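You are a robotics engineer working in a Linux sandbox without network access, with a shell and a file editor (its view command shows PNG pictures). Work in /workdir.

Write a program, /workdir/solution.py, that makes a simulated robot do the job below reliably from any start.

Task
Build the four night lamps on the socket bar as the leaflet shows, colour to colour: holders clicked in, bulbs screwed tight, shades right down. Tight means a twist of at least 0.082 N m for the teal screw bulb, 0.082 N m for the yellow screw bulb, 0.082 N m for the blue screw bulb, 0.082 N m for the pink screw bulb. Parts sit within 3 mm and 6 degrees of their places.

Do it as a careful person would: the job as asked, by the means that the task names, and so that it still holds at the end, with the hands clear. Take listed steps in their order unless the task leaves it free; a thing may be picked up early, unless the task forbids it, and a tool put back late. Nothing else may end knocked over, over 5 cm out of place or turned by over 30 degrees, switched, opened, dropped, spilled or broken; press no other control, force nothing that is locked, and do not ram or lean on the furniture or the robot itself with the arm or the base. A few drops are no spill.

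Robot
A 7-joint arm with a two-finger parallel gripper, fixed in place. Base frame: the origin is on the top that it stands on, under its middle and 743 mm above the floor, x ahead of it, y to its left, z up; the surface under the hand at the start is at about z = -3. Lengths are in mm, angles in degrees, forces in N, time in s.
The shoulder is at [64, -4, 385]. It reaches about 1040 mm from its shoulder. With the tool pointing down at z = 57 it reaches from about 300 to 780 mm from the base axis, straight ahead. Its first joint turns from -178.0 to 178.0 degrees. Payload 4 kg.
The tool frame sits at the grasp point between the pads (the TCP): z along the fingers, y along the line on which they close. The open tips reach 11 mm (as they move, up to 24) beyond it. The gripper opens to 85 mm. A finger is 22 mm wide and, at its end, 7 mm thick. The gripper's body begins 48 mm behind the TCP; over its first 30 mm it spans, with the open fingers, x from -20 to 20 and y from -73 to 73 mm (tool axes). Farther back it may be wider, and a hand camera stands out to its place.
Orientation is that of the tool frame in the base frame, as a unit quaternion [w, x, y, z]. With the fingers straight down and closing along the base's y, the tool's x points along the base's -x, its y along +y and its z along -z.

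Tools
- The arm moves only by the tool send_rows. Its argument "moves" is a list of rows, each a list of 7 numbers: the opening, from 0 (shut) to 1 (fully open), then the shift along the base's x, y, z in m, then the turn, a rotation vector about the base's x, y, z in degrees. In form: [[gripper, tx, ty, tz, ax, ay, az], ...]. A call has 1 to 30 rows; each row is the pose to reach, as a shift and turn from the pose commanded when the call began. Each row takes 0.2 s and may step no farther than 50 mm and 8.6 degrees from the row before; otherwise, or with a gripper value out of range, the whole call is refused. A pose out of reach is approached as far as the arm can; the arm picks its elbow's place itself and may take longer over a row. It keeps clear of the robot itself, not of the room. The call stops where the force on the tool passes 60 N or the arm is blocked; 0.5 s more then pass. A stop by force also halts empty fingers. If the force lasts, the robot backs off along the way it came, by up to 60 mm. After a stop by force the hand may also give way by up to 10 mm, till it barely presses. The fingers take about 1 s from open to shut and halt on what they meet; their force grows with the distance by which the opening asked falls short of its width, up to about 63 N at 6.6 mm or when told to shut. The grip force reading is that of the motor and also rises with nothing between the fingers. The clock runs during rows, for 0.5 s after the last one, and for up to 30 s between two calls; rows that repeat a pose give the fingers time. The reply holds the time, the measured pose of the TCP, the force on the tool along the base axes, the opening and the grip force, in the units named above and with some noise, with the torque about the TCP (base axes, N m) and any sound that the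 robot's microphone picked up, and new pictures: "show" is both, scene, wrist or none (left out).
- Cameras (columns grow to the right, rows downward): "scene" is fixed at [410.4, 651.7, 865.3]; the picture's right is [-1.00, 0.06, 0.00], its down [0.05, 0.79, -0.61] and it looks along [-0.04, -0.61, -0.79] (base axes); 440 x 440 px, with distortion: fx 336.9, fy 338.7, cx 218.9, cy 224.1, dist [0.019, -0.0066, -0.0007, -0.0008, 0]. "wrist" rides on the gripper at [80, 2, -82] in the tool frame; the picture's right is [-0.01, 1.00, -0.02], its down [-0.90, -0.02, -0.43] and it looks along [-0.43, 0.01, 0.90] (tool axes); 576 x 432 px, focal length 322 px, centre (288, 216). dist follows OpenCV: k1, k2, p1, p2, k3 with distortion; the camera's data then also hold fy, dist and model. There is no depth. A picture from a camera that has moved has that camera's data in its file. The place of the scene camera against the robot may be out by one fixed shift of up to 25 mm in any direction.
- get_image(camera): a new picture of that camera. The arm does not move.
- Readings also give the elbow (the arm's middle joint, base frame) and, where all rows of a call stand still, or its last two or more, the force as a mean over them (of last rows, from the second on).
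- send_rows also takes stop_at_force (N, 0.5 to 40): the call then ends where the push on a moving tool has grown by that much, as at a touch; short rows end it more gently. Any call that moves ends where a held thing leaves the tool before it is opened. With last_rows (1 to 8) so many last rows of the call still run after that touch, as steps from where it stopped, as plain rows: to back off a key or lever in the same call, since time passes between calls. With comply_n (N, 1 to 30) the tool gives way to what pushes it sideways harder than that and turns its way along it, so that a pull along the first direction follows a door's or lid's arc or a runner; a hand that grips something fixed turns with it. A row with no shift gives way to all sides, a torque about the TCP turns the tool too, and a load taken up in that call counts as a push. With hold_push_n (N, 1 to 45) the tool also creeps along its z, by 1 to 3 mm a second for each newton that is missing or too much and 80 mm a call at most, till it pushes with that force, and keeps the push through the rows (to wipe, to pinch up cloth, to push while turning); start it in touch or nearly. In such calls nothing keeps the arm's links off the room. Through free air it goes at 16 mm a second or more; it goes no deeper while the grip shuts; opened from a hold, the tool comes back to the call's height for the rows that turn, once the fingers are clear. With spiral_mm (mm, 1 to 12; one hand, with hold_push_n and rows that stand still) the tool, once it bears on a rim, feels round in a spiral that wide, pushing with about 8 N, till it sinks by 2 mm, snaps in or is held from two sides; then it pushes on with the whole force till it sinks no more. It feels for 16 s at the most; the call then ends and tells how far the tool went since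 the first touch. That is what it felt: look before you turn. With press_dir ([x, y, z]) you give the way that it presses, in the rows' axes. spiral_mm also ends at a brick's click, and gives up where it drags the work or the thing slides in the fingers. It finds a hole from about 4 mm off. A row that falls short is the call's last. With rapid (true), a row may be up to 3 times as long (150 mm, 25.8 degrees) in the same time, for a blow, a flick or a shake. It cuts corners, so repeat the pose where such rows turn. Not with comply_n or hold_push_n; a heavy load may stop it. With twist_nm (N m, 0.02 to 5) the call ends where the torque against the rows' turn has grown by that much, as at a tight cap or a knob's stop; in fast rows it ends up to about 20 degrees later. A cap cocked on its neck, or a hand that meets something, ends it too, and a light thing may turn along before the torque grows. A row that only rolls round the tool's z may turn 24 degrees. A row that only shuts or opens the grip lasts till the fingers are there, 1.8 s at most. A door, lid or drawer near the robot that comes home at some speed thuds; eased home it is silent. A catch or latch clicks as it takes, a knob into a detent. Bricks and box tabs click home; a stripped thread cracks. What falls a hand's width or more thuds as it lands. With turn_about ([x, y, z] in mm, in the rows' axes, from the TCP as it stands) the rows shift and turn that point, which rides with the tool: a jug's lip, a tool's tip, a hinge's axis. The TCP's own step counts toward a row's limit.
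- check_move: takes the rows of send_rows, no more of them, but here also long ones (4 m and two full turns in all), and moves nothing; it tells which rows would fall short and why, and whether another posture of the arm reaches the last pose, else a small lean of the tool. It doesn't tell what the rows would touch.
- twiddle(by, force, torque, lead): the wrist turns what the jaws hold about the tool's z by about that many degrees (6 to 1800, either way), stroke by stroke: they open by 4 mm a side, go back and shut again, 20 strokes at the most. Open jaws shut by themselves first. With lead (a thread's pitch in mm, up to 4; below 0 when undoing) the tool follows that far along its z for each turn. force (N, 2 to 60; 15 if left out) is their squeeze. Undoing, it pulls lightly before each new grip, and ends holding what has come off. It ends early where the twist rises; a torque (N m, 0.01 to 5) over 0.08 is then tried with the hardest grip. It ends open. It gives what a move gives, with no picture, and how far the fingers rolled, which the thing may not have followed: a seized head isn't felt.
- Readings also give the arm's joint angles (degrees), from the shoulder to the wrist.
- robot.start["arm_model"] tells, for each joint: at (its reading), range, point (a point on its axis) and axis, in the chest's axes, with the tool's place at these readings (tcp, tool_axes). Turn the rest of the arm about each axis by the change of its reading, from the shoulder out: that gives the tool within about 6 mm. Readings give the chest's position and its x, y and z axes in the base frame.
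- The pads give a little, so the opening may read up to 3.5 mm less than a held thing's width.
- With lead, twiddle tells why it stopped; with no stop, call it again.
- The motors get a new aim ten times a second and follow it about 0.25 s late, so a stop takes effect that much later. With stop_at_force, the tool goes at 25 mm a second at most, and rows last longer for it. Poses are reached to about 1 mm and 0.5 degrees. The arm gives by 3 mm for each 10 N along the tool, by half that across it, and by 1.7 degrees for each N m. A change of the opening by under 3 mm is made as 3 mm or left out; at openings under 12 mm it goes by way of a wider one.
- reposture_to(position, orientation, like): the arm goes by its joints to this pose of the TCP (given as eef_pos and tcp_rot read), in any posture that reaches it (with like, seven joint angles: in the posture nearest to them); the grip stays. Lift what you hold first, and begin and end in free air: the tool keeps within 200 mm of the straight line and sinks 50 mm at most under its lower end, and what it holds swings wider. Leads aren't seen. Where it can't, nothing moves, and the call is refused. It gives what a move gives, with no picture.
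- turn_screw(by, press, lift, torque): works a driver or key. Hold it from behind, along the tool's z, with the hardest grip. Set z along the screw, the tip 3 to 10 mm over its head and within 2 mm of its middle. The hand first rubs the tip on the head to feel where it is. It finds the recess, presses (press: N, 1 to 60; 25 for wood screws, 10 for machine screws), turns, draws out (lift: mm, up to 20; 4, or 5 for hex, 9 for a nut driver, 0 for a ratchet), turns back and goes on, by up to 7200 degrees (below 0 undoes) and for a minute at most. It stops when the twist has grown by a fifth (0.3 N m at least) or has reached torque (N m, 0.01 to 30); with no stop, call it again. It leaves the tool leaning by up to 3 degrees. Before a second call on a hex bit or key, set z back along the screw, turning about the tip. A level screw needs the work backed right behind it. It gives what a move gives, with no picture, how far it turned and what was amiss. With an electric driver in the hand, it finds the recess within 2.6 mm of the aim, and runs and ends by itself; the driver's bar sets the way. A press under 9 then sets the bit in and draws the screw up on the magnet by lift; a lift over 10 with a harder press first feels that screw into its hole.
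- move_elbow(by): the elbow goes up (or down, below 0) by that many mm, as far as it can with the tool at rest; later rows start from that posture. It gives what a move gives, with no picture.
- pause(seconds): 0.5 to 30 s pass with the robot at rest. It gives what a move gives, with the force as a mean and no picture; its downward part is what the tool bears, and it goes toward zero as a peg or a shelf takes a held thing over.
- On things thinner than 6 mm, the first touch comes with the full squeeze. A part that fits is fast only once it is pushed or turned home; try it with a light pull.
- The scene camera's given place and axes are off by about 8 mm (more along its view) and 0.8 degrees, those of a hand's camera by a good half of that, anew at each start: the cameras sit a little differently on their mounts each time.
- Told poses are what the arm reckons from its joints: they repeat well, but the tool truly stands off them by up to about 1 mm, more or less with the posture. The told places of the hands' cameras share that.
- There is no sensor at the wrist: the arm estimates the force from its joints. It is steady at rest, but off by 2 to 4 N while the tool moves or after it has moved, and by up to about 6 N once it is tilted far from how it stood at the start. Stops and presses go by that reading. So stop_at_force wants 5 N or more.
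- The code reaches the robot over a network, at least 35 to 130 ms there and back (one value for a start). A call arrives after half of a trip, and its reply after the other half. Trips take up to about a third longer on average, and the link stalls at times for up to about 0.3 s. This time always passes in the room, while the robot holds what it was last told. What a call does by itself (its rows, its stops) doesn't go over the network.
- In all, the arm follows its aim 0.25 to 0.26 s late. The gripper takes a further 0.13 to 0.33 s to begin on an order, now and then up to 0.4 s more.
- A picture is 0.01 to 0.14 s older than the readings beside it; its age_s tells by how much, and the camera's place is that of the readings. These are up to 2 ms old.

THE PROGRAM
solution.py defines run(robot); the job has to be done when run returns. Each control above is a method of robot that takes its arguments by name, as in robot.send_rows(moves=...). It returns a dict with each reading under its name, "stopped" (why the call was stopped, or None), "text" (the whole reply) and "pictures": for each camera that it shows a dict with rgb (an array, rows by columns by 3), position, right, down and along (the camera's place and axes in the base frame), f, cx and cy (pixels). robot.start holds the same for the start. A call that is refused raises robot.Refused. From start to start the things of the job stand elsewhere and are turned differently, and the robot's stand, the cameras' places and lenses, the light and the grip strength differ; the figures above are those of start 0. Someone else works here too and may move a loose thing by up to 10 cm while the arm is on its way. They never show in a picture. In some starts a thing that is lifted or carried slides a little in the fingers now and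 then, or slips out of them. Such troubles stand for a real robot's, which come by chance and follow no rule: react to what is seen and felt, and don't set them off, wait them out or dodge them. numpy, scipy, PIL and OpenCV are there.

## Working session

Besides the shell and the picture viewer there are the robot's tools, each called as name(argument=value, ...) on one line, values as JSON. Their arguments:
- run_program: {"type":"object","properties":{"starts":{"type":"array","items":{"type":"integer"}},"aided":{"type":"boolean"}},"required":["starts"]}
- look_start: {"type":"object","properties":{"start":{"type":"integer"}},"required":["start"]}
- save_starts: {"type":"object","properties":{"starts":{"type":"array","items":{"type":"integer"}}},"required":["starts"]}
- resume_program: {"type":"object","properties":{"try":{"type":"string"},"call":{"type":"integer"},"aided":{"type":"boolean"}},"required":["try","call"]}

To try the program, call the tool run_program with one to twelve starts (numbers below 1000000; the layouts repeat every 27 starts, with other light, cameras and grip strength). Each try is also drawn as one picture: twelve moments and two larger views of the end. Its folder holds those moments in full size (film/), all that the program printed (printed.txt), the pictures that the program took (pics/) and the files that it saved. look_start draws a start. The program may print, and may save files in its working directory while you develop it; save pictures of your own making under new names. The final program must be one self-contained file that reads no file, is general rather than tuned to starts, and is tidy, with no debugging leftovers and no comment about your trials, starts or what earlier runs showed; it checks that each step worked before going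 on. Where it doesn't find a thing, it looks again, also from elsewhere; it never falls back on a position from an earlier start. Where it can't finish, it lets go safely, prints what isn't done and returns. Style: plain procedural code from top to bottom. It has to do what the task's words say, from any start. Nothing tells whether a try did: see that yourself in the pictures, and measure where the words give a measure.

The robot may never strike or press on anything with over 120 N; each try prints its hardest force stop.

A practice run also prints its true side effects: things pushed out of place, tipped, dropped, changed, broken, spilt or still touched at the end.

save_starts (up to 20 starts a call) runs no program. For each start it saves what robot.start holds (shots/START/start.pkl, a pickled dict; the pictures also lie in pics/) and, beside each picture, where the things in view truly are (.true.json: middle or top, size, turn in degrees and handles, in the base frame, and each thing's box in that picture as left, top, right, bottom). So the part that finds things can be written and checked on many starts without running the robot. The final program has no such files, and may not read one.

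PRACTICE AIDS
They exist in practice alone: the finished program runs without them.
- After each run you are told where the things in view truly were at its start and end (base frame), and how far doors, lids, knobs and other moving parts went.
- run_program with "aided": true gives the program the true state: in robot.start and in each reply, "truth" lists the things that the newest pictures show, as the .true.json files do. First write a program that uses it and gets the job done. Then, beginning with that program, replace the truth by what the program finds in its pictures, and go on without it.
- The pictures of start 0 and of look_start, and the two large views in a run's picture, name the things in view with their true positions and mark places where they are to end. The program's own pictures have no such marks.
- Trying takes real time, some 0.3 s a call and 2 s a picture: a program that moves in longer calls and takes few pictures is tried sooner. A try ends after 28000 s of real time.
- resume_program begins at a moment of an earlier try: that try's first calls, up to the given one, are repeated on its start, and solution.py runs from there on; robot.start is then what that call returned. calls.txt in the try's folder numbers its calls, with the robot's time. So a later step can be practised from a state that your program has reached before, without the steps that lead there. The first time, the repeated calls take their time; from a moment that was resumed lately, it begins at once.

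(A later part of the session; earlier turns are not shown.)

```bash
cd /workdir; cat src/20_sight.py src/25_finding.py
```

```text
# ---------------------------------------------------------------- pictures

def camera_pose(data):
    return pose(data["position"], Rotation.from_matrix(np.array([data["right"], data["down"], data["along"]]).T).as_matrix())


def as_shot(w, data):
    return {"raw": data["rgb"], "tool": camera_pose(data) @ inverse(w["told mount"]), "gap": w["gap"],
            "focal": data["f"], "middle": np.array([data["cx"] - 0.5, data["cy"] - 0.5])}


def camera(w, shot):
    return shot["tool"] @ w["mount"]


def project(w, shot, points):
    """Where points show in a picture, and how deep they lie."""
    eye = camera(w, shot)
    local = (points - eye[:3, 3]) @ eye[:3, :3]
    depth = np.maximum(local[..., 2:], 5.0)
    return shot["middle"] + shot["focal"] * local[..., :2] / depth, depth[..., 0]


def rays(w, shot, pixels):
    flat = (pixels - shot["middle"]) / shot["focal"]
    return unit(np.concatenate([flat, np.ones_like(flat[..., :1])], axis=-1) @ camera(w, shot)[:3, :3].T)


def sample(image, pixels, beyond=0):
    """An image's values at pixels: interpolated for colours, the nearest for labels."""
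    grid = np.clip(pixels, -99, 9999).astype(np.float32).reshape(-1, pixels.shape[-2], 2)
    mode = cv2.INTER_LINEAR if image.dtype == np.float32 else cv2.INTER_NEAREST
    values = cv2.remap(image, grid, None, mode, borderValue=beyond)
    return values.reshape(pixels.shape[:-1] + image.shape[2:])


def paint(w, shot, image, pieces, value, margin):
    """Fills the outlines of convex pieces, grown by a margin in pixels."""
    for piece in pieces:
        pixels, depth = project(w, shot, piece)
        if depth.min() > 5:
            hull = cv2.convexHull(np.round(pixels).astype(np.int32))
            cv2.fillConvexPoly(image, hull, value)
            cv2.polylines(image, [hull], True, value, 2 * margin + 1)


def finger_pieces(gap):
    half, tip = gap / 2, fingertip(gap)
    pad = cuboid((-11, half, tip - 38), (11, half + 7.5, tip))
    rib = cuboid((-8, half + 7, tip - 48), (8, half + 15, tip - 6))
    knuckle = np.vstack([cuboid((-19, half + 2, tip - 52), (19, half + 32, tip - 38)),
                         cuboid((-19, 8, -85), (19, 66, -75))])
    return [piece * (1, side, 1) for piece in (pad, rib, knuckle) for side in (-1, 1)]


def develop(w, shot):
    """Balances a picture's colours and gives each pixel a label."""
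    shot["rgb"] = (shot["raw"] / w["white"]).astype(np.float32)
    hue, strength, light = cv2.split(cv2.cvtColor(cv2.GaussianBlur(shot["rgb"], (0, 0), 0.8), cv2.COLOR_RGB2HSV))
    labels = np.full(hue.shape, OTHER, np.uint8)
    labels[(strength < 0.09) & (light > 0.55)] = WHITE
    for label, low, high, weakest, strongest in HUES:
        labels[((hue - low) % 360 < high - low) & (strength > weakest) & (strength <= strongest)
               & (strength * light > 0.022)] = label
    paint(w, shot, labels, [place(shot["tool"], piece) for piece in finger_pieces(shot["gap"])], HIDDEN, 3)
    shot["labels"] = labels
    return shot


# ---------------------------------------------------------------- fitting outlines to pictures

def socket(w, colour, bar=None):
    return (w["at"][BAR] if bar is None else bar) @ pose((SOCKETS[w["order"].index(colour)] * w["scale"], 0, 0))


def solid(w, thing, frame):
    return [place(frame, piece * w["scale"]) for piece in SHAPES[thing[0]]]


def labels_for(w, shot, thing):
    """A picture's labels, with all hidden that may cover this thing or be mistaken for it."""
    labels = shot["labels"].copy()
    if thing not in (BAR, w["held"]):
        labels[(labels < len(COLOURS)) & (labels != thing[1])] = HIDDEN
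    for other, frame in w["at"].items():
        if other != thing and other[0] in KINDS and (other[1] == thing[1] or thing == BAR):
            paint(w, shot, labels, solid(w, other, shot["tool"] @ w["in_hand"] if other == w["held"] else frame), HIDDEN, 2)
    if thing[0] in KINDS:
        ring = np.zeros_like(labels)
        paint(w, shot, ring, [place(socket(w, thing[1]), RING * w["scale"])], 1, 1)
        paint(w, shot, ring, [place(socket(w, thing[1]), RING_HOLE * w["scale"] * 0.95)], 0, 0)
        labels[ring > 0] = HIDDEN
    return labels


def outline(w, shot, pieces, covers=()):
    """Points on the joint outline of convex pieces, and its outward normals, where no cover lies beside it."""
    points, normals, sides = [], [], []
    for piece in [*pieces, *covers]:
        pixels = project(w, shot, piece)[0]
        hull = cv2.convexHull(pixels.astype(np.float32), returnPoints=False)[:, 0]
        steps = pixels[np.roll(hull, -1)] - pixels[hull]
        marks = np.concatenate([[0], np.cumsum(np.hypot(*steps.T))])
        count = int(np.clip(marks[-1] / 4, 16, 70))
        where = np.interp((np.arange(count) + 0.5) / count * marks[-1], marks, np.arange(len(marks)))
        index = np.minimum(where.astype(int), len(hull) - 1)
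        outward = unit(steps[:, ::-1] * (1, -1))
        points.append(piece[hull][index] + (where - index)[:, None] * (piece[np.roll(hull, -1)] - piece[hull])[index])
        normals.append(outward[index])
        sides.append((outward, np.sum(outward * pixels[hull], axis=1)))
    points, normals = np.vstack(points[:len(pieces)]), np.vstack(normals[:len(pieces)])
    beside = project(w, shot, points)[0] + 1.5 * normals
    free = np.all([(beside @ outward.T - reach).max(axis=1) > 0 for outward, reach in sides], axis=0)
    return points[free], normals[free]


def contours(w, shot, thing, frame):
    """A thing's outline as points, normals and the label that lies inside."""
    covers = [place(frame, THREAD * w["scale"])] if thing[0] == "bulb" else []
    lines = [(*outline(w, shot, solid(w, thing, frame), covers), thing[1])]
    if thing == BAR:
        for colour in w["order"]:
            for circle, side in ((RING, 1), (RING_HOLE, -1)):
                points, normals = outline(w, shot, [place(socket(w, colour, frame), circle * w["scale"])])
                lines.append((points, side * normals, colour))
    return (np.vstack([points for points, _, _ in lines]), np.vstack([normals for _, normals, _ in lines]),
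            np.concatenate([np.full(len(points), label) for points, _, label in lines]))


def seek_edges(shot, labels, pixels, normals, inside, reach):
    """Searches along normals for the label's end: how far out it is, if it was found, if it could be seen."""
    window = max(3, reach // 2)
    steps = np.arange(-reach - window, reach + window) + 0.5
    seen = sample(labels, pixels[:, None] + steps[:, None] * normals[:, None], HIDDEN)
    own = seen == inside[:, None]
    offsets, rows = np.arange(-reach, reach + 1), np.arange(len(pixels))
    contrast = sliding_window_view(own, 2 * window, axis=1) @ np.repeat([1.0, -1.0], window) / window
    best = np.argmax(contrast - 0.2 * np.abs(offsets) / reach, axis=1)
    near = sliding_window_view(seen == HIDDEN, 6, axis=1).any(axis=2)[:, window - 3:]
    visible = ~near[:, reach]
    found = visible & (contrast[rows, best] > 0.6) & ~near[rows, best]
    fine = offsets[best][:, None] + np.arange(-3, 3.1, 0.5)
    colours = sample(shot["rgb"], pixels[:, None] + fine[..., None] * normals[:, None])
    change = np.sum((colours[:, 2:] - colours[:, :-2]) ** 2, axis=2) ** 1.5 + 1e-12
    return np.sum(change * fine[:, 1:-1], axis=1) / change.sum(axis=1), found, visible


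def fit(w, views, thing, frame, leeway, reaches=(9, 5, 3, 0, 0), axes=np.eye(3)):
    """Moves a thing till its outline lies on the edges in (picture, labels) pairs.

    The leeway tells how far each value may be off: shift and turn along the axes and, if given, the size
    of all things and the shift and turn of the camera on the hand. Each round looks for edges as far as its
    reach. Returns the pose and the share of the outline that agrees.
    """
    leeway = np.pad(np.asarray(leeway, float), (0, 13 - len(leeway)))
    screens = blocks(w, RACK, w["at"][RACK])[1:] if thing[0] in KINDS else []
    moved, agreement = np.zeros(13), 0.0
    for reach in reaches:
        slopes, misses, spans, expected = [], [], [], 8
        for shot, labels in views:
            span = int(np.clip(reach * shot["focal"] / project(w, shot, frame[:3, 3])[1], 3, 40))
            points, normals, inside = contours(w, shot, thing, frame)
            pixels, depth = project(w, shot, points)
            offsets, found, visible = seek_edges(shot, labels, pixels, normals, inside, span)
            eye, arm = camera(w, shot), points - frame[:3, 3]
            visible &= ~screened(points, eye[:3, 3], screens)
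            found &= visible
            local = np.column_stack([normals * shot["focal"], -np.sum(normals * (pixels - shot["middle"]), axis=1)])
            slope = local / depth[:, None] @ eye[:3, :3].T
            slopes.append(np.column_stack([
                slope @ axes, np.radians(np.cross(arm, slope)) @ axes, np.sum(slope * arm, axis=1),
                -slope @ eye[:3, :3], np.radians(np.cross(slope, points - eye[:3, 3])) @ eye[:3, :3]])[found])
            misses.append(offsets[found])
            spans += [span] * found.sum()
            expected += 0.95 * visible.sum() + 0.05 * len(visible)
        slopes, misses = np.vstack(slopes) * leeway, np.concatenate(misses)
        step = np.zeros(13)
        for strictness in (1, 1.5, 2, 2.5):
            weighted = slopes.T * 0.5 / (1 + (strictness * (misses - slopes @ step) / spans) ** 2) ** 2
            step = np.linalg.solve(weighted @ slopes + np.eye(13), weighted @ misses - moved)
        agreement = np.sum(np.exp(-((misses - slopes @ step) / 1.5) ** 2)) / expected
        moved += step
        change = step * leeway
        frame = shifted(turned_about(frame, frame[:3, 3], axes @ change[3:6]), axes @ change[:3])
        w["scale"] *= 1 + change[6]
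        w["mount"] = w["mount"] @ pose(change[7:10], turn(change[10:]))
    return frame, agreement


# ---------------------------------------------------------------- finding things in pictures

def spots(w, views, colour):
    """Places where blobs of a colour lie, each with its size and the number of pictures that agree on it."""
    sights = []
    for number, (shot, labels) in enumerate(views):
        _, _, stats, centres = cv2.connectedComponentsWithStats((labels == colour).astype(np.uint8))
        eye = camera(w, shot)
        for area, ray in zip(stats[1:, cv2.CC_STAT_AREA], rays(w, shot, centres[1:])):
            spread = np.sqrt(area * (ray @ eye[:3, 2]) ** 3) / shot["focal"]
            if ray[2] < -0.3 and spread * eye[2, 3] / -ray[2] > 14:
                sights.append((number, spread, *eye[:3, 3], *ray))
    sights = np.array(sights).reshape(-1, 8)
    spreads, eyes, ways = sights[:, 1], sights[:, 2:5], sights[:, 5:]
    heights = w["table"] + np.arange(0, 125, 4.0)
    ranges = (heights - eyes[:, 2:]) / ways[:, 2:]
    points, sizes = eyes[:, None] + ranges[..., None] * ways[:, None], ranges * spreads[:, None]
    offsets = points[:, :, None] - eyes
    misses = np.linalg.norm(np.cross(offsets, ways), axis=-1) / (6 + 0.1 * np.abs(sizes[..., None]))
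    ratios = np.log(np.linalg.norm(offsets, axis=-1) * spreads / np.maximum(sizes[..., None], 1) + 1e-9) / 0.5
    votes = np.exp(-misses ** 2 - ratios ** 2) * (1 - np.abs(heights - w["table"] - 25) / 2000)[:, None]
    result, unused = [], np.ones(len(sights), bool)
    while unused.any():
        support = votes @ unused * unused[:, None]
        best = np.unravel_index(np.argmax(support - ~unused[:, None]), support.shape)
        result.append((points[best], sizes[best], support[best]))
        unused &= votes[best] < 0.1
        unused[best[0]] = False
    return result


def clearest(w, views, point, count):
    """The pictures that show a point best: near, uncovered and from different sides."""
    around = point + np.array([20 * heading(a) for a in range(0, 360, 45)])
    sights = np.array([camera(w, shot)[:3, 3] - point for shot, _ in views])
    worth = np.array([np.mean(sample(shot["labels"], project(w, shot, around)[0], HIDDEN) != HIDDEN) ** 2
                      for shot, _ in views]) / np.linalg.norm(sights, axis=1)
    chosen = []
    while len(chosen) < count and worth.max() > 0:
        best = np.argmax(worth)
        chosen.append(views[best])
        worth *= np.clip(angle_between(sights, sights[best]) / 25, 0.05, 1)
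        worth[best] = 0
    return chosen


def match(w, views, thing, point):
    """The pose of a part near a point, whichever way it rests, and its agreement."""
    views = clearest(w, views, point, 4)
    if not views:
        return pose(point), 0.0
    trials = [(pose(point, rest), 0, leeway, odds) for rest, leeway, odds in RESTS[thing[0]]]
    for count, reaches in ((4, (10, 6, 3, 0)), (1, (5, 3, 0, 0))):
        trials = [(*fit(w, views, thing, frame, leeway, reaches), leeway, odds) for frame, _, leeway, odds in trials]
        trials = sorted(trials, key=lambda trial: -trial[1] * trial[3])[:count]
    return trials[0][:2]


def candidates(w, shots, thing):
    """Poses at which the pictures may show a part, each with its agreement, the likeliest first."""
    views = [(shot, labels_for(w, shot, thing)) for shot in shots]
    smallest, largest = BLOB_SIZES[thing[0]]
    found = []
    for point, size, support in spots(w, views, thing[1]):
        if smallest < size < largest and len(found) < 4 and room_at(point, [w["leaflet"]]) > 4 and on_table(w, point) > 0:
            frame, agreement = match(w, views, thing, point)
            found.append((frame, agreement * min(1, 0.55 + 0.25 * support)))
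    LOG(w, "candidates", thing, [(round(float(a), 2), f[:3, 3].round().tolist()) for f, a in found])  #DEV
    return sorted([entry for entry in found if entry[1] > 0.35], key=lambda entry: -entry[1])


def with_pins(w, shots, frame):
    """Rolls a lying holder's pose about its axis till its two pins lie between edges in the pictures."""
    rolls = np.arange(180)
    pins = np.array([[side * PIN_OFFSET * heading(roll) + z * UP for side in (-1, 1) for z in range(-32, -19)]
                     for roll in rolls])
    points, score = place(frame, pins * w["scale"]), np.zeros(len(rolls))
    for shot in shots:
        across = unit(np.cross(frame[:3, 2], points - camera(w, shot)[:3, 3]))
        stripes = [sample(shot["rgb"], project(w, shot, points + across * offset * w["scale"])[0])
                   for offset in (-2.6, -1.3, 1.3, 2.6)]
        steps = [np.linalg.norm(np.log((stripes[i] + 0.05) / (stripes[i + 1] + 0.05)) @ (np.eye(3) - 0.25), axis=-1)
                 for i in (0, 2)]
        score += np.sqrt(np.sqrt(steps[0] * steps[1])).mean(axis=1)
    return frame @ pose(rotation=turn(UP * rolls[np.argmax(score)]))


def find_bar(w, shots):
    """Finds the row of four evenly spaced colours and fits the bar to it."""
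    views = [(shot, shot["labels"]) for shot in shots]
    choices = [[point for point, size, support in spots(w, views, colour) if size > 20 and support > 1.3][:5]
               for colour in range(len(COLOURS))]
    rows = []
    for points in map(np.array, itertools.product(*choices)):
        along = np.linalg.svd(points - points.mean(axis=0))[2][0]
        order = np.argsort(points @ along)
        stretch, middle = np.polyfit(SOCKETS, points[order], 1)
        if 0.8 < np.linalg.norm(stretch) < 1.2:
            error = np.abs(points[order] - middle - np.outer(SOCKETS, stretch))[:, :2].max()
            rows.append((error, order.tolist(), stretch, middle))
    if not rows or min(row[0] for row in rows) > 15:
        raise Setback("the socket bar is not in sight")
    _, w["order"], stretch, middle = min(rows, key=lambda row: row[0])
    return pose(middle, turn(UP * bearing(stretch))), np.linalg.norm(stretch)


def top_view(w, shots, label, height):
    """A map of a level plane: for each cell, how many pictures show the label there, and how many show it at all."""
    points = np.dstack([MAP_CELLS, np.full(MAP_CELLS.shape[:2], height)])
    seen = np.array([sample(shot["labels"], project(w, shot, points)[0], HIDDEN) for shot in shots])
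    return np.sum(seen == label, axis=0), np.sum(seen != HIDDEN, axis=0)


def patches(mask, width):
    """The outlines of a map's patches that are at least so many cells wide, the largest first."""
    mask = cv2.morphologyEx(mask.astype(np.uint8), cv2.MORPH_OPEN, np.ones((width, width), np.uint8))
    borders = sorted(cv2.findContours(mask, cv2.RETR_EXTERNAL, cv2.CHAIN_APPROX_NONE)[0], key=cv2.contourArea)
    return [MAP_CELLS[border[:, 0, 1], border[:, 0, 0]] for border in borders[::-1]]


def map_table(w, shots):
    """Notes where the table ends and, for each cell, how much bare table lies around it."""
    bare, seen = top_view(w, shots, TABLE, w["table"])
    bare = cv2.medianBlur((bare > 0.4 * seen).astype(np.uint8), 3)
    areas = [patch for patch in patches(bare, 7) if cv2.contourArea(patch) > 150 ** 2]
    if not areas:
        raise Setback("the table is not in sight")
    w["table edge"] = cv2.boxPoints(cv2.minAreaRect(np.vstack(areas)))
    w["bare"] = cv2.distanceTransform(bare, cv2.DIST_L2, 5) * MAP_STEP


def on_table(w, point):
    return cv2.pointPolygonTest(w["table edge"], (float(point[0]), float(point[1])), True)


def walls(w):
    """A wall may stand at the table's edges behind the leaflet and behind the rack."""
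    result, corners = [], np.pad(w["table edge"], ((0, 0), (0, 1)))
    for middle in (corners + np.roll(corners, 1, axis=0)) / 2:
        outward = unit(middle - corners.mean(axis=0))
        if max(outward @ unit(-w["leaflet"][0][:3, 2] * (1, 1, 0)), outward @ unit((w["at"][RACK] - w["at"][BAR])[:3, 3])) > 0.7:
            result.append(block(pose(middle, turn(UP * bearing(outward))), (5, -2000, -100), (500, 2000, 2000)))
    return result


def find_rack(w, shots):
    """Fits the board with the two rails to each patch of wood and keeps the best."""
    views = [(shot, shot["labels"]) for shot in shots]
    wood, seen = top_view(w, shots, WOOD, w["table"] + 15)
    trials = []
    for patch in patches(wood > 0.3 * seen, 3)[:5]:
        middle, sides, angle = cv2.minAreaRect(patch)
        if 110 < min(sides) and max(sides) < 330 and on_table(w, middle) > 0:
            for yaw in angle + 90 * (sides[0] > sides[1]) + np.array([0, 180]):
                start = pose((*middle, w["table"]), turn(UP * yaw))
                trials.append(fit(w, clearest(w, views, start[:3, 3], 5), RACK, start, FLAT, (20, 12, 6, 0, 0)))
    LOG(w, "rack", [(round(float(a), 2), f[:3, 3].round().tolist()) for f, a in trials])  #DEV
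    frame, agreement = max(trials, key=lambda trial: trial[1], default=(None, 0))
    if agreement < 0.4:
        raise Setback("the bulb board is not in sight")
    return frame


def print_points(w, shots):
    """Points in space of the fine detail that pairs of pictures share."""
    sift, matcher = cv2.SIFT_create(700), cv2.BFMatcher()
    features = [sift.detectAndCompute(cv2.cvtColor(shot["raw"], cv2.COLOR_RGB2GRAY),
                                      (shot["labels"] != HIDDEN).astype(np.uint8)) for shot in shots]
    points = [np.zeros((0, 3))]
    for (a, (keys_a, marks_a)), (b, (keys_b, marks_b)) in itertools.combinations(zip(shots, features), 2):
        base = camera(w, b)[:3, 3] - camera(w, a)[:3, 3]
        if min(len(keys_a), len(keys_b)) < 2 or not 70 < np.linalg.norm(base) < 400:
            continue
        pairs = [first for first, second in matcher.knnMatch(marks_a, marks_b, 2) if first.distance < 0.8 * second.distance]
        from_a = rays(w, a, np.array([keys_a[pair.queryIdx].pt for pair in pairs]).reshape(-1, 2))
        from_b = rays(w, b, np.array([keys_b[pair.trainIdx].pt for pair in pairs]).reshape(-1, 2))
        across = np.cross(from_a, from_b)
        ranges = np.sum(np.cross(base, from_b) * across, axis=1) / (np.sum(across ** 2, axis=1) + 1e-9)
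        meet = (np.abs(unit(across) @ base) < 2.5) & (ranges > 100) & (ranges < 900)
        points.append(camera(w, a)[:3, 3] + ranges[meet, None] * from_a[meet])
    return np.vstack(points)


def find_leaflet(w, shots):
    """The leaflet on its easel as an obstacle: the steep plane that holds the most print, as far as it is paper."""
    points = print_points(w, shots)
    points = points[points[:, 2] > w["table"] + 15]
    if len(points) < 30:
        raise Setback("the leaflet is not in sight")
    a, b, c = points[np.random.default_rng(0).integers(len(points), size=(3, 1500))]
    normals = unit(np.cross(b - a, c - a))
    near = np.abs(points @ normals.T - np.sum(normals * a, axis=1)) < 4
    points = points[near[:, np.argmax(near.sum(axis=0) * (np.abs(np.abs(normals[:, 2]) - 0.5) < 0.3))]]
    middle = points.mean(axis=0)
    normal = np.linalg.svd(points - middle, full_matrices=False)[2][2]
    normal *= np.sign(normal[2])
    across = unit(np.cross(UP, normal))
    upward = np.cross(normal, across)
    frame = pose(middle - upward * (middle[2] - w["table"]) / upward[2], np.column_stack([across, upward, normal]))
    marks = np.arange(-360, 360, 4.0)
    foot = place(frame, [[(mark, up, 0) for mark in marks] for up in (10, 35, 60, 85)])
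    seen = np.vstack([sample(shot["labels"], project(w, shot, foot)[0], HIDDEN) for shot in shots])
    paper = np.sum(seen == TABLE, axis=0) <= 0.3 * np.sum(seen != HIDDEN, axis=0)
    balance = np.cumsum(2 * paper - 1)
    left, right = marks[np.argmin(balance[marks < 0])], marks[marks >= 0][np.argmax(balance[marks >= 0])]
    LOG(w, "leaflet", len(points), frame[:3, 3], left, right)  #DEV
    return block(frame, (left - 4, -120, -0.4 * (right - left)), (right + 6, 0.76 * (right - left), 2))
```

```bash
cd /workdir; cat src/30_space.py src/40_motion.py src/45_looking.py
```

```text
# ---------------------------------------------------------------- room for the arm

def fingertip(gap):
    """How far the fingertips reach beyond the TCP at an opening."""
    return np.sqrt(57.15 ** 2 - (gap / 2 - 5.2) ** 2) - 32.5


def pad_points(gap):
    """The fingers' ends as balls without a radius, in the tool frame."""
    rim = [(x, 0) for x in (-11, -5.5, 0, 5.5, 11)] + [(x, z) for x in (-11, 11) for z in (6, 12, 19, 27, 37)]
    points = [(x, y, z) for x, z in rim for y in (0, 7.5)]
    points += [(x, y, z) for x in (-7, 7) for y, z in ((10, 6), (12.5, 12), (14.5, 19), (15, 27), (15, 35))]
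    return np.array([(x, side * (gap / 2 + y), fingertip(gap) - z, 0.0) for x, y, z in points for side in (-1, 1)])


def hand_balls(w, gap):
    """The hand behind the pads as balls (x, y, z, radius) in the tool frame."""
    half, tip = gap / 2, fingertip(gap)
    inner = np.linspace((half + 7.6, tip - 44.5), (13.2, -77.5), 4)[:3]
    outer = np.linspace((half + 25.6, tip - 51), (55 + 7 * gap / WIDE, -63 - 24 * gap / WIDE), 3)
    balls = [(0, 0, -100, 38), (0, 0, -125, 42), (-43, 0, -115, 24), (-43, 0, -140, 24)]
    balls += [(0, 0, z, 48) for z in (-165, -200, -235, -270, -310)]
    balls += [(58, y, -158, 22) for y in (-30, 0, 30)]
    balls.append((*place(w["mount"], (0, 0, -22)), 27))
    for side in (-1, 1):
        balls += [(x, side * y, z, 8) for y, z in inner for x in (-12, 12)]
        balls += [(x, side * y, z, 8) for y, z in outer for x in (-7, 7)]
        balls.append((0, side * 22, -87, 26))
    return np.array(balls, float)


def block(frame, low, high, is_round=False):
    """An obstacle: a box in a frame, or the cylinder along z that fills it."""
    low, high = np.asarray(low, float), np.asarray(high, float)
    return frame @ pose((low + high) / 2), (high - low) / 2, is_round


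def blocks(w, thing, frame):
    return [block(frame, np.multiply(low, w["scale"]), np.multiply(high, w["scale"]), thing[0] in ("holder", "bulb"))
            for low, high in BOXES[thing[0]]]


def stand():
    """The robot's own foot, and the pole on it."""
    return [block(pose(), (-100, -135, -20), (135, 220, 115)), block(pose(), (-95, 140, 0), (-5, 230, 1200), True)]


def surroundings(w, without=()):
    """All obstacles, save the things named and the one in the fingers."""
    return w["fixtures"] + [obstacle for thing, frame in w["at"].items() if thing != w["held"] and thing not in without
                            for obstacle in blocks(w, thing, frame)]


def screened(points, eyes, obstacles):
    """Whether the lines of sight between points and eyes pass through an obstacle's box."""
    hit = np.zeros(np.broadcast_shapes(points.shape, eyes.shape)[:-1], bool)
    for frame, half, _ in obstacles:
        start, way = (points - frame[:3, 3]) @ frame[:3, :3], (eyes - points) @ frame[:3, :3] + 1e-9
        a, b = (-half - start) / way, (half - start) / way
        hit |= np.maximum(np.minimum(a, b).max(axis=-1), 0) < np.minimum(np.maximum(a, b).min(axis=-1), 1)
    return hit


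def room_at(points, obstacles):
    """Each point's distance from the nearest obstacle, negative inside one and AMPLE at the most."""
    room = np.full(points.shape[:-1], AMPLE)
    if not room.size:
        return room
    corners = cuboid(points.reshape(-1, 3).min(axis=0), points.reshape(-1, 3).max(axis=0))
    for frame, half, is_round in obstacles:
        bounds = (corners - frame[:3, 3]) @ frame[:3, :3]
        if np.any(bounds.min(axis=0) > half + AMPLE) or np.any(bounds.max(axis=0) < -half - AMPLE):
            continue
        local = np.abs((points - frame[:3, 3]) @ frame[:3, :3])
        z = local[..., 2] - half[2]
        if is_round:
            x, y = np.hypot(local[..., 0], local[..., 1]) - half[0], -1e3
        else:
            x, y = local[..., 0] - half[0], local[..., 1] - half[1]
        outside = np.sqrt(np.maximum(x, 0) ** 2 + np.maximum(y, 0) ** 2 + np.maximum(z, 0) ** 2)
        room = np.minimum(room, outside + np.minimum(np.maximum(np.maximum(x, y), z), 0))
    return room


def room_for(poses, balls, obstacles):
    """For each pose, the least room that a set of balls riding on it has."""
    poses = np.asarray(poses).reshape(-1, 4, 4)
    centres = balls[:, :3] @ poses[:, :3, :3].transpose(0, 2, 1) + poses[:, None, :3, 3]
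    return (room_at(centres, obstacles) - balls[:, 3]).min(axis=1)


def posture(tools):
    """For tool poses, with the elbow up: stretch, wrist bend, wrist twist, wrist and forearm direction."""
    tools = np.asarray(tools).reshape(-1, 4, 4)
    wrist = tools[:, :3, 3] - HAND * tools[:, :3, 2]
    span = wrist - SHOULDER
    stretch = np.linalg.norm(span, axis=1)
    outward = unit(span * (1, 1, 0))
    corner = np.clip((stretch ** 2 + FOREARM ** 2 - UPPER_ARM ** 2) / (2 * stretch * FOREARM), -1, 1)
    slope = (np.arcsin(span[:, 2] / stretch) - np.arccos(corner))[:, None]
    forearm = outward * np.cos(slope) + UP * np.sin(slope)
    back = UP * np.cos(slope) - outward * np.sin(slope)
    relative = np.stack([back, np.cross(forearm, back), forearm], axis=1) @ tools[:, :3, :3]
    bend = np.degrees(np.arccos(np.clip(relative[:, 2, 2], -1, 1)))
    twist = np.degrees(np.arctan2(relative[:, 1, 0] - relative[:, 0, 1], relative[:, 0, 0] + relative[:, 1, 1]))
    return stretch, bend, twist, wrist, forearm


def strain(tools):
    """How awkward tool poses are for the arm: 0 when easy, infinite when out of reach."""
    stretch, bend, twist, wrist, _ = posture(tools)
    sweep = bearing((wrist - SHOULDER).T)
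    radius = np.linalg.norm((wrist - SHOULDER)[:, :2], axis=1)
    cost = (np.abs(twist) / 100) ** 4 + np.maximum(0, stretch - 690) / 30 + np.maximum(0, 275 - stretch) / 25
    reached = ((stretch > NEAREST) & (stretch < FARTHEST) & (radius > 190) & (bend < 110)
               & (np.abs(twist) < 150) & (sweep > -140) & (sweep < 95))
    return np.where(reached, cost, np.inf)


def arm_room(w, tools, gap, obstacles):
    """For each tool pose, the room left for the hand's body and the forearm."""
    wrist, forearm = posture(tools)[3:]
    along = wrist[:, None] - forearm[:, None] * np.array([60.0, 120.0, 180.0])[:, None]
    return np.minimum(room_for(tools, hand_balls(w, gap), obstacles), room_at(along, obstacles).min(axis=1) - 55)


def total_room(w, tools, gap, obstacles):
    """The room left for all that moves, with what the fingers hold."""
    room = np.minimum(arm_room(w, tools, gap, obstacles), room_for(tools, pad_points(gap), obstacles))
    if w["held"]:
        room = np.minimum(room, room_for(np.asarray(tools) @ w["in_hand"], BALLS[w["held"][0]] * w["scale"], obstacles))
    return room


def to_polar(tool):
    """A tool pose as the wrist's sweep and radius, the TCP's height, the lean and the spin."""
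    span = tool[:3, 3] - HAND * tool[:3, 2] - SHOULDER
    local = turn(-UP * bearing(span)) @ tool[:3, :3]
    lean = unit(np.cross(-UP, local[:, 2])) * angle_between(-UP, local[:, 2])
    spin = bearing(turn(-lean) @ local[:, 0])
    return np.array([bearing(span), np.hypot(span[0], span[1]), tool[2, 3], lean[0], lean[1], spin])


def from_polar(polar):
    sweep, radius, height, lean_x, lean_y, spin = polar
    rotation = turn(UP * sweep) @ turn((lean_x, lean_y, 0)) @ turn(UP * spin) @ FINGERS_DOWN
    position = SHOULDER + radius * heading(sweep) + HAND * rotation[:, 2]
    return pose((position[0], position[1], height), rotation)


def arc(start, goal):
    """A path round the robot's column on which the last joint keeps inside its range."""
    a, b = to_polar(start), to_polar(goal)
    for polar, twist in zip((a, b), posture([start, goal])[2]):
        polar[5] = wrap(polar[5] + twist) - twist
    count = int(np.max(np.abs(b - a) / (3, 20, 20, 4, 4, 8))) + 2
    return [from_polar(polar) for polar in np.linspace(a, b, count)]


def line(start, goal):
    count = int(max(distance(start, goal) / 15, np.linalg.norm(turn_between(start, goal)) / 4)) + 2
    return [blend(start, goal, share) for share in np.linspace(0, 1, count)]


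def raised(tool, height):
    """The pose lifted to a height, and drawn in or pushed out as far as the arm needs it."""
    if height <= tool[2, 3]:
        return tool
    polar = to_polar(tool)
    polar[2] = height
    rise = height - HAND * tool[2, 2] - SHOULDER[2]
    polar[1] = np.clip(polar[1], np.sqrt(max((NEAREST + 1) ** 2 - rise ** 2, 0)),
                       np.sqrt((FARTHEST - 1) ** 2 - rise ** 2))
    return from_polar(polar)


def route(w, start, goal, gap):
    """The lowest free way between two poses, as legs: up, across and down."""
    obstacles = surroundings(w)
    margins = np.minimum(total_room(w, [start, goal], gap, obstacles) - 2.5, 8)
    for height in np.arange(min(start[2, 3], goal[2, 3]), 480, 20):
        high_start, high_goal = raised(start, height), raised(goal, height)
        legs = [line(start, high_start), arc(high_start, high_goal), line(high_goal, goal)]
        if all(total_room(w, leg, gap, obstacles).min() > margin
               for leg, margin in zip((legs[1], legs[0], legs[2]), (16, *margins))):
            return legs
    return None


# ---------------------------------------------------------------- moving

def note(w, reply):
    """Keeps the readings of a reply."""
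    q = reply["tcp_rot"]
    w["tool"] = pose(reply["eef_pos"], Rotation.from_quat([q[1], q[2], q[3], q[0]]).as_matrix())
    w["gap"], w["joints"], w["reply"] = reply["finger_gap"], reply["joint angles"], reply
    w["force"] = np.array(reply["force"], float)
    w["heard"] += str(reply.get("heard", ""))
    return reply


def as_rows(w, poses):
    return [[float(np.clip(w["opening"] / WIDE, 0, 1)), *((p[:3, 3] - w["aim"][:3, 3]) / 1000).tolist(),
             *turn_between(w["aim"], p).tolist()] for p in poses]


def send(w, poses, **options):
    """Runs through poses, one to a row, and keeps track of the commanded pose."""
    for first in range(0, len(poses), 30):
        batch = poses[first:first + 30]
        reply = note(w, w["robot"].send_rows(moves=as_rows(w, batch), **options))
        if reply["stopped"] or "hold_push_n" in options:
            w["aim"] = w["tool"]
            break
        w["aim"] = batch[-1]
    LOG(w, "send", len(poses), options)  #DEV
    return reply


def paced(path, pace):
    """Spreads rows along a path, at most pace mm apart, with a soft start and stop."""
    steps = [max(distance(a, b) / pace, np.linalg.norm(turn_between(a, b)) / 8.0) for a, b in zip(path, path[1:])]
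    marks = np.concatenate([[0], np.cumsum(steps)])
    if marks[-1] < 1e-3:
        return []
    speeds = np.ones(int(np.ceil(marks[-1] + 1.1)))
    speeds[0], speeds[-1] = 0.5, 0.4
    where = np.interp(np.cumsum(speeds) / speeds.sum() * marks[-1], marks, np.arange(len(path)))
    index = np.minimum(where.astype(int), len(path) - 2)
    return [blend(path[i], path[i + 1], at - i) for i, at in zip(index, where)]


def agree(w):
    """In free air the tool stands where it is commanded: evens out any drift between the two."""
    drifted = distance(w["aim"], w["tool"]) > 1.8 or np.linalg.norm(turn_between(w["aim"], w["tool"])) > 1
    w["aim"] = blend(w["aim"], w["tool"], 1.0 if drifted else 0.35)


def slide(w, goal, pace=12.0, **options):
    """Moves the tool along a straight line."""
    return send(w, paced([w["aim"], goal], pace) or [goal], **options)


def ease_off(w, unloaded):
    """Gives way to what presses on the tool, so that nothing springs when the fingers open."""
    for _ in range(4):
        push = w["force"] - unloaded
        if np.linalg.norm(push) < 6:
            break
        send(w, [shifted(w["aim"], 0.25 * push)] * 2)
    w["aim"] = w["tool"]


def set_opening(w, opening):
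    w["opening"] = opening
    return send(w, [w["aim"]])


def within_reach(w, *paths):
    """Asks the arm whether it can follow paths, one after the other, from where it stands."""
    stride = sum(map(len, paths)) // (29 - len(paths)) + 1
    try:
        answer = w["robot"].check_move(moves=as_rows(w, [tool for path in paths for tool in path[::-stride][::-1]]))
    except w["robot"].Refused:
        import traceback; LOG(w, traceback.format_exc()[-200:])  #DEV
        return False
    if "fall short" in answer["text"]: LOG(w, answer["text"])  #DEV
    return "fall short" not in answer["text"]


def travel(w, goal, opening=None):
    """Takes the tool to a pose through free air."""
    if opening is not None:
        w["opening"] = opening
    legs = route(w, goal, max(w["gap"], w["opening"]))
    if legs is None:
        raise Setback("no free way for the arm")
    rows = [row for leg in legs for row in paced(leg, 28.0 if w["held"] else 42.0)] + [goal]
    reply = send(w, rows)
    agree(w)
    if reply["stopped"] or distance(w["tool"], goal) > 12 or np.linalg.norm(turn_between(w["tool"], goal)) > 4:
        raise Setback("the arm did not get there (%s)" % (reply["stopped"] or "out of reach"))


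# ---------------------------------------------------------------- looking

SIGHTS = np.array([UP] + [turn(slant * heading(a)) @ UP for slant in (14, 28, 42) for a in range(0, 360, 30)])


def picture(w):
    reply = w["robot"].get_image(camera="wrist")
    KEEP(w, reply)  #DEV
    return develop(w, as_shot(w, reply["pictures"]["wrist"]))


def viewpoints(w, target, directions, dislikes, span):
    """Tool poses that show a point from one of some directions, the best first."""
    spins = np.array([turn(UP * spin) @ FINGERS_DOWN @ swing((-0.25, 0, 1), UP) for spin in range(0, 360, 20)])
    tools = np.tile(np.eye(4), (4, len(directions), len(spins), 1, 1))
    extras = np.array([0, 35, 80, 150])[:, None, None]
    tools[..., :3, :3] = np.array([swing(UP, direction) for direction in directions])[:, None] @ spins
    tools[..., :3, 3] = target + directions[:, None] * (span + extras[..., None]) - tools[..., :3, :3] @ w["mount"][:3, 3]
    change = np.linalg.norm(tools[..., :3, :3] - w["aim"][:3, :3], axis=(-2, -1))
    costs = extras / 30 + dislikes[:, None] + change / 2 + (angle_between(tools[..., :3, 2], -UP) / 40) ** 2
    tools = tools.reshape(-1, 4, 4)
    costs = costs.ravel() + strain(tools)
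    tools = tools[np.argsort(costs)[:min(600, np.isfinite(costs).sum())]]
    return tools[total_room(w, tools, WIDE, surroundings(w)) > 18]


def view(w, target, dislikes, span):
    """Goes to look at a point and returns the picture. The dislikes weigh the SIGHTS against each other."""
    for tool in viewpoints(w, target, SIGHTS, dislikes, span)[:50:5]:
        legs = route(w, w["aim"], tool, WIDE)
        if legs and within_reach(w, sum(legs, [])):
            travel(w, tool, WIDE)
            return picture(w)
    raise Setback("no place to look from")


def look_around(w, thing, target, count, slant):
    """Close pictures of a point from different sides, with as little in the way as can be."""
    around = target + np.array([14 * heading(a) for a in range(0, 360, 60)])
    in_the_way = screened(around, target + 170 * SIGHTS[:, None], surroundings(w, [(kind, thing[1]) for kind in KINDS]))
    dislikes = np.abs(angle_between(SIGHTS, UP) - slant) / 8 + 6 * in_the_way.mean(axis=1)
    shots = []
    for _ in range(count):
        shots.append(view(w, target, dislikes, 210 if thing[0] == "shade" else 170))
        dislikes = dislikes + np.maximum(0, 45 - angle_between(SIGHTS, camera(w, shots[-1])[:3, 3] - target)) / 6
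    return shots


def survey(w):
    """Pictures of the whole work area from high up."""
    shots = []
    for sweep, spin in [(70, -50), (45, -30), (50, 15), (78, 55)] + [(sweep, 70) for sweep in range(56, -77, -22)]:
        lean = 10 * heading(spin)
        travel(w, from_polar((sweep, 350, 410, lean[1], -8 - lean[0], spin)), WIDE)
        shots.append(picture(w))
    return shots


def take_stock(w, shots):
    """Notes where the table, the leaflet, the rack and the parts are."""
    w["table"] = w["at"][BAR][2, 3] - BAR_HEIGHT * w["scale"]
    for shot in shots:
        develop(w, shot)
    map_table(w, shots)
    w["at"][RACK], w["leaflet"] = find_rack(w, shots), find_leaflet(w, shots)
    w["fixtures"] = [block(pose(w["table"] * UP), (-2000, -2000, -500), (2000, 2000, 0)), w["leaflet"], *walls(w), *stand()]
    for thing in itertools.product(("shade", "holder", "bulb"), w["order"]):
        for frame, _ in candidates(w, shots, thing)[:1]:
            w["at"][thing] = frame


def get_bearings(w):
    """Finds everything, and measures the camera's place on the hand by the rings on the bar."""
    shots = survey(w)
    pixels = np.vstack([shot["raw"][::3, ::3].reshape(-1, 3) for shot in shots])
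    pixels = pixels[pixels.max(axis=1) < 250]
    w["white"] = np.median(pixels[pixels.min(axis=1) >= np.percentile(pixels.min(axis=1), 92)], axis=0)
    views = [(shot, develop(w, shot)["labels"]) for shot in shots]
    bar, w["scale"] = find_bar(w, shots)
    w["at"][BAR] = bar = fit(w, views, BAR, bar, CALIBRATING, (14, 8, 4, 0, 0))[0]
    take_stock(w, shots)
    far = -np.sign(bar[:3, 0] @ (SHOULDER - bar[:3, 3]))
    for along, lean_x, lean_y in ((100, 0.5, 0), (0, -0.45, 0.1), (50, 0, 0.4), (90, 0, -0.4), (-60, 0, 0)):
        direction = bar[:3, :3] @ (far * lean_x, lean_y, 1)
        shot = view(w, place(bar, (far * along, 0, 0)), angle_between(SIGHTS, direction) / 6, 170)
        views.append((shot, shot["labels"]))
    w["at"][BAR], agreement = fit(w, views, BAR, bar, CALIBRATING, (12, 10, 8, 6, 4, 0, 0))
    LOG(w, "calibrated", agreement, w["scale"], (inverse(w["told mount"]) @ w["mount"])[:3, 3]); ERR(w, BAR)  #DEV
    if agreement < 0.55:
        raise Setback("the pictures of the bar do not agree")
    take_stock(w, shots)


def follow_bar(w, shots, guess=None):
    """The bar lies loose: measures it anew, and moves what stands on it along."""
    before = w["at"][BAR]
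    guess = before if guess is None else guess
    guess = shifted(guess, (w["table"] + BAR_HEIGHT * w["scale"] - guess[2, 3]) * UP)
    bar, agreement = fit(w, [(shot, labels_for(w, shot, BAR)) for shot in shots], BAR, guess, (5, 5, 0.3, 0, 0, 2))
    LOG(w, "bar", agreement, (bar - before)[:3, 3], turn_between(before, bar)[2]); ERR(w, BAR, bar)  #DEV
    w["bar lost"] = agreement < 0.4
    if w["bar lost"]:
        raise Setback("the socket bar is not where it was")
    for thing in [thing for thing in w["at"] if thing[0] in KINDS and at_socket(w, thing)]:
        w["at"][thing] = bar @ inverse(before) @ w["at"][thing]
    w["at"][BAR] = bar


def home(w, thing):
    return shifted(socket(w, thing[1]), HOME[thing[0]] * w["scale"] * UP)


def at_socket(w, thing):
    offset = inverse(home(w, thing)) @ w["at"][thing]
    return np.hypot(*offset[:2, 3]) < 7 and abs(offset[2, 3]) < 11 and angle_between(offset[:3, 2], UP) < 15


def search(w, thing):
    """Yields points where a part may be: where it was, then what shows from higher up, farther and farther off."""
    last = w["at"].get(thing, w["at"][BAR])[:3, 3]
    if thing in w["at"]:
        yield last
    corners = np.pad(w["table edge"], ((0, 0), (0, 1)))
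    sides = [np.outer(np.arange(100, np.linalg.norm(side), 210), unit(side)) for side in corners[[1, 3]] - corners[0]]
    targets = [corners[0] + a + b for a in sides[0] for b in sides[1]] + [last * (1, 1, 0)]
    for target in sorted(targets, key=lambda target: np.linalg.norm(target - last)):
        try:
            shot = view(w, target, angle_between(SIGHTS, UP) / 20, 330)
        except Setback:
            continue
        for frame, _ in candidates(w, [shot], thing)[:2]:
            yield frame[:3, 3]


def settled(w, shots, thing, frame):
    """Adds what an outline does not tell: a part's height in the rack, and which way a holder's pins stand."""
    kind, rack = thing[0], w["at"][RACK]
    if kind != "shade" and angle_between(frame[:3, 2], UP) < 8:
        lift = w["table"] + IN_RACK[kind] * w["scale"] - frame[2, 3]
        frame = pose(frame[:3, 3] + (abs(lift) < 4) * lift * UP, swing(UP, frame[:3, 2]) @ rack[:3, :3])
    elif kind == "holder":
        towards_pins = unit(UP - 0.7 * unit(frame[:3, 2] * (1, 1, 0)))
        frame = with_pins(w, shots + [view(w, frame[:3, 3], angle_between(SIGHTS, towards_pins) / 8, 170)], frame)
    return frame


def inspect(w, thing):
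    """Looks closely at a part, wherever it is, and notes its pose and that of its neighbours."""
    if thing in w["at"] and at_socket(w, thing):
        shots = look_around(w, thing, w["at"][thing][:3, 3], 2, 42)
        follow_bar(w, shots)
        leeway = (3, 3, 5, 2, 2, 5) if thing[0] == "shade" else (1, 1, 5, 0.3, 0.3, 0)
        frame, agreement = fit(w, [(shot, labels_for(w, shot, thing)) for shot in shots], thing, w["at"][thing], leeway)
        LOG(w, "seated", thing, agreement, (inverse(home(w, thing)) @ frame)[:3, 3]); ERR(w, thing, frame)  #DEV
        if agreement > 0.45:
            w["at"][thing] = frame
            return
    for point in search(w, thing):
        for _ in range(3):
            shots = look_around(w, thing, point, 3, 28)
            found = candidates(w, shots, thing)
            if found and found[0][1] > 0.6 and np.linalg.norm(found[0][0][:3, 3] - point) < 45:
                note_neighbours(w, shots, point)
                w["at"][thing] = settled(w, shots, thing, found[0][0])
                ERR(w, thing)  #DEV
                return
            found = candidates(w, shots[-1:], thing)
            if not found or np.linalg.norm(found[0][0][:3, 3] - point) < 10:
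                break
            point = found[0][0][:3, 3]
    w["at"].pop(thing, None)
    raise Setback("it is nowhere to be seen")


def note_neighbours(w, shots, point):
    """Updates the rack and the loose parts that show near a point."""
    if np.linalg.norm(w["at"][RACK][:3, 3] - point) < 200:
        rack, agreement = fit(w, [(shot, labels_for(w, shot, RACK)) for shot in shots], RACK, w["at"][RACK], FLAT)
        if agreement > 0.45:
            w["at"][RACK] = rack
    for thing in itertools.product(KINDS, w["order"]):
        if thing not in w["at"] or not at_socket(w, thing):
            for frame, agreement in candidates(w, shots, thing)[:1]:
                if agreement > 0.7 and np.linalg.norm(frame[:3, 3] - point) < 130:
                    w["at"][thing] = frame
```

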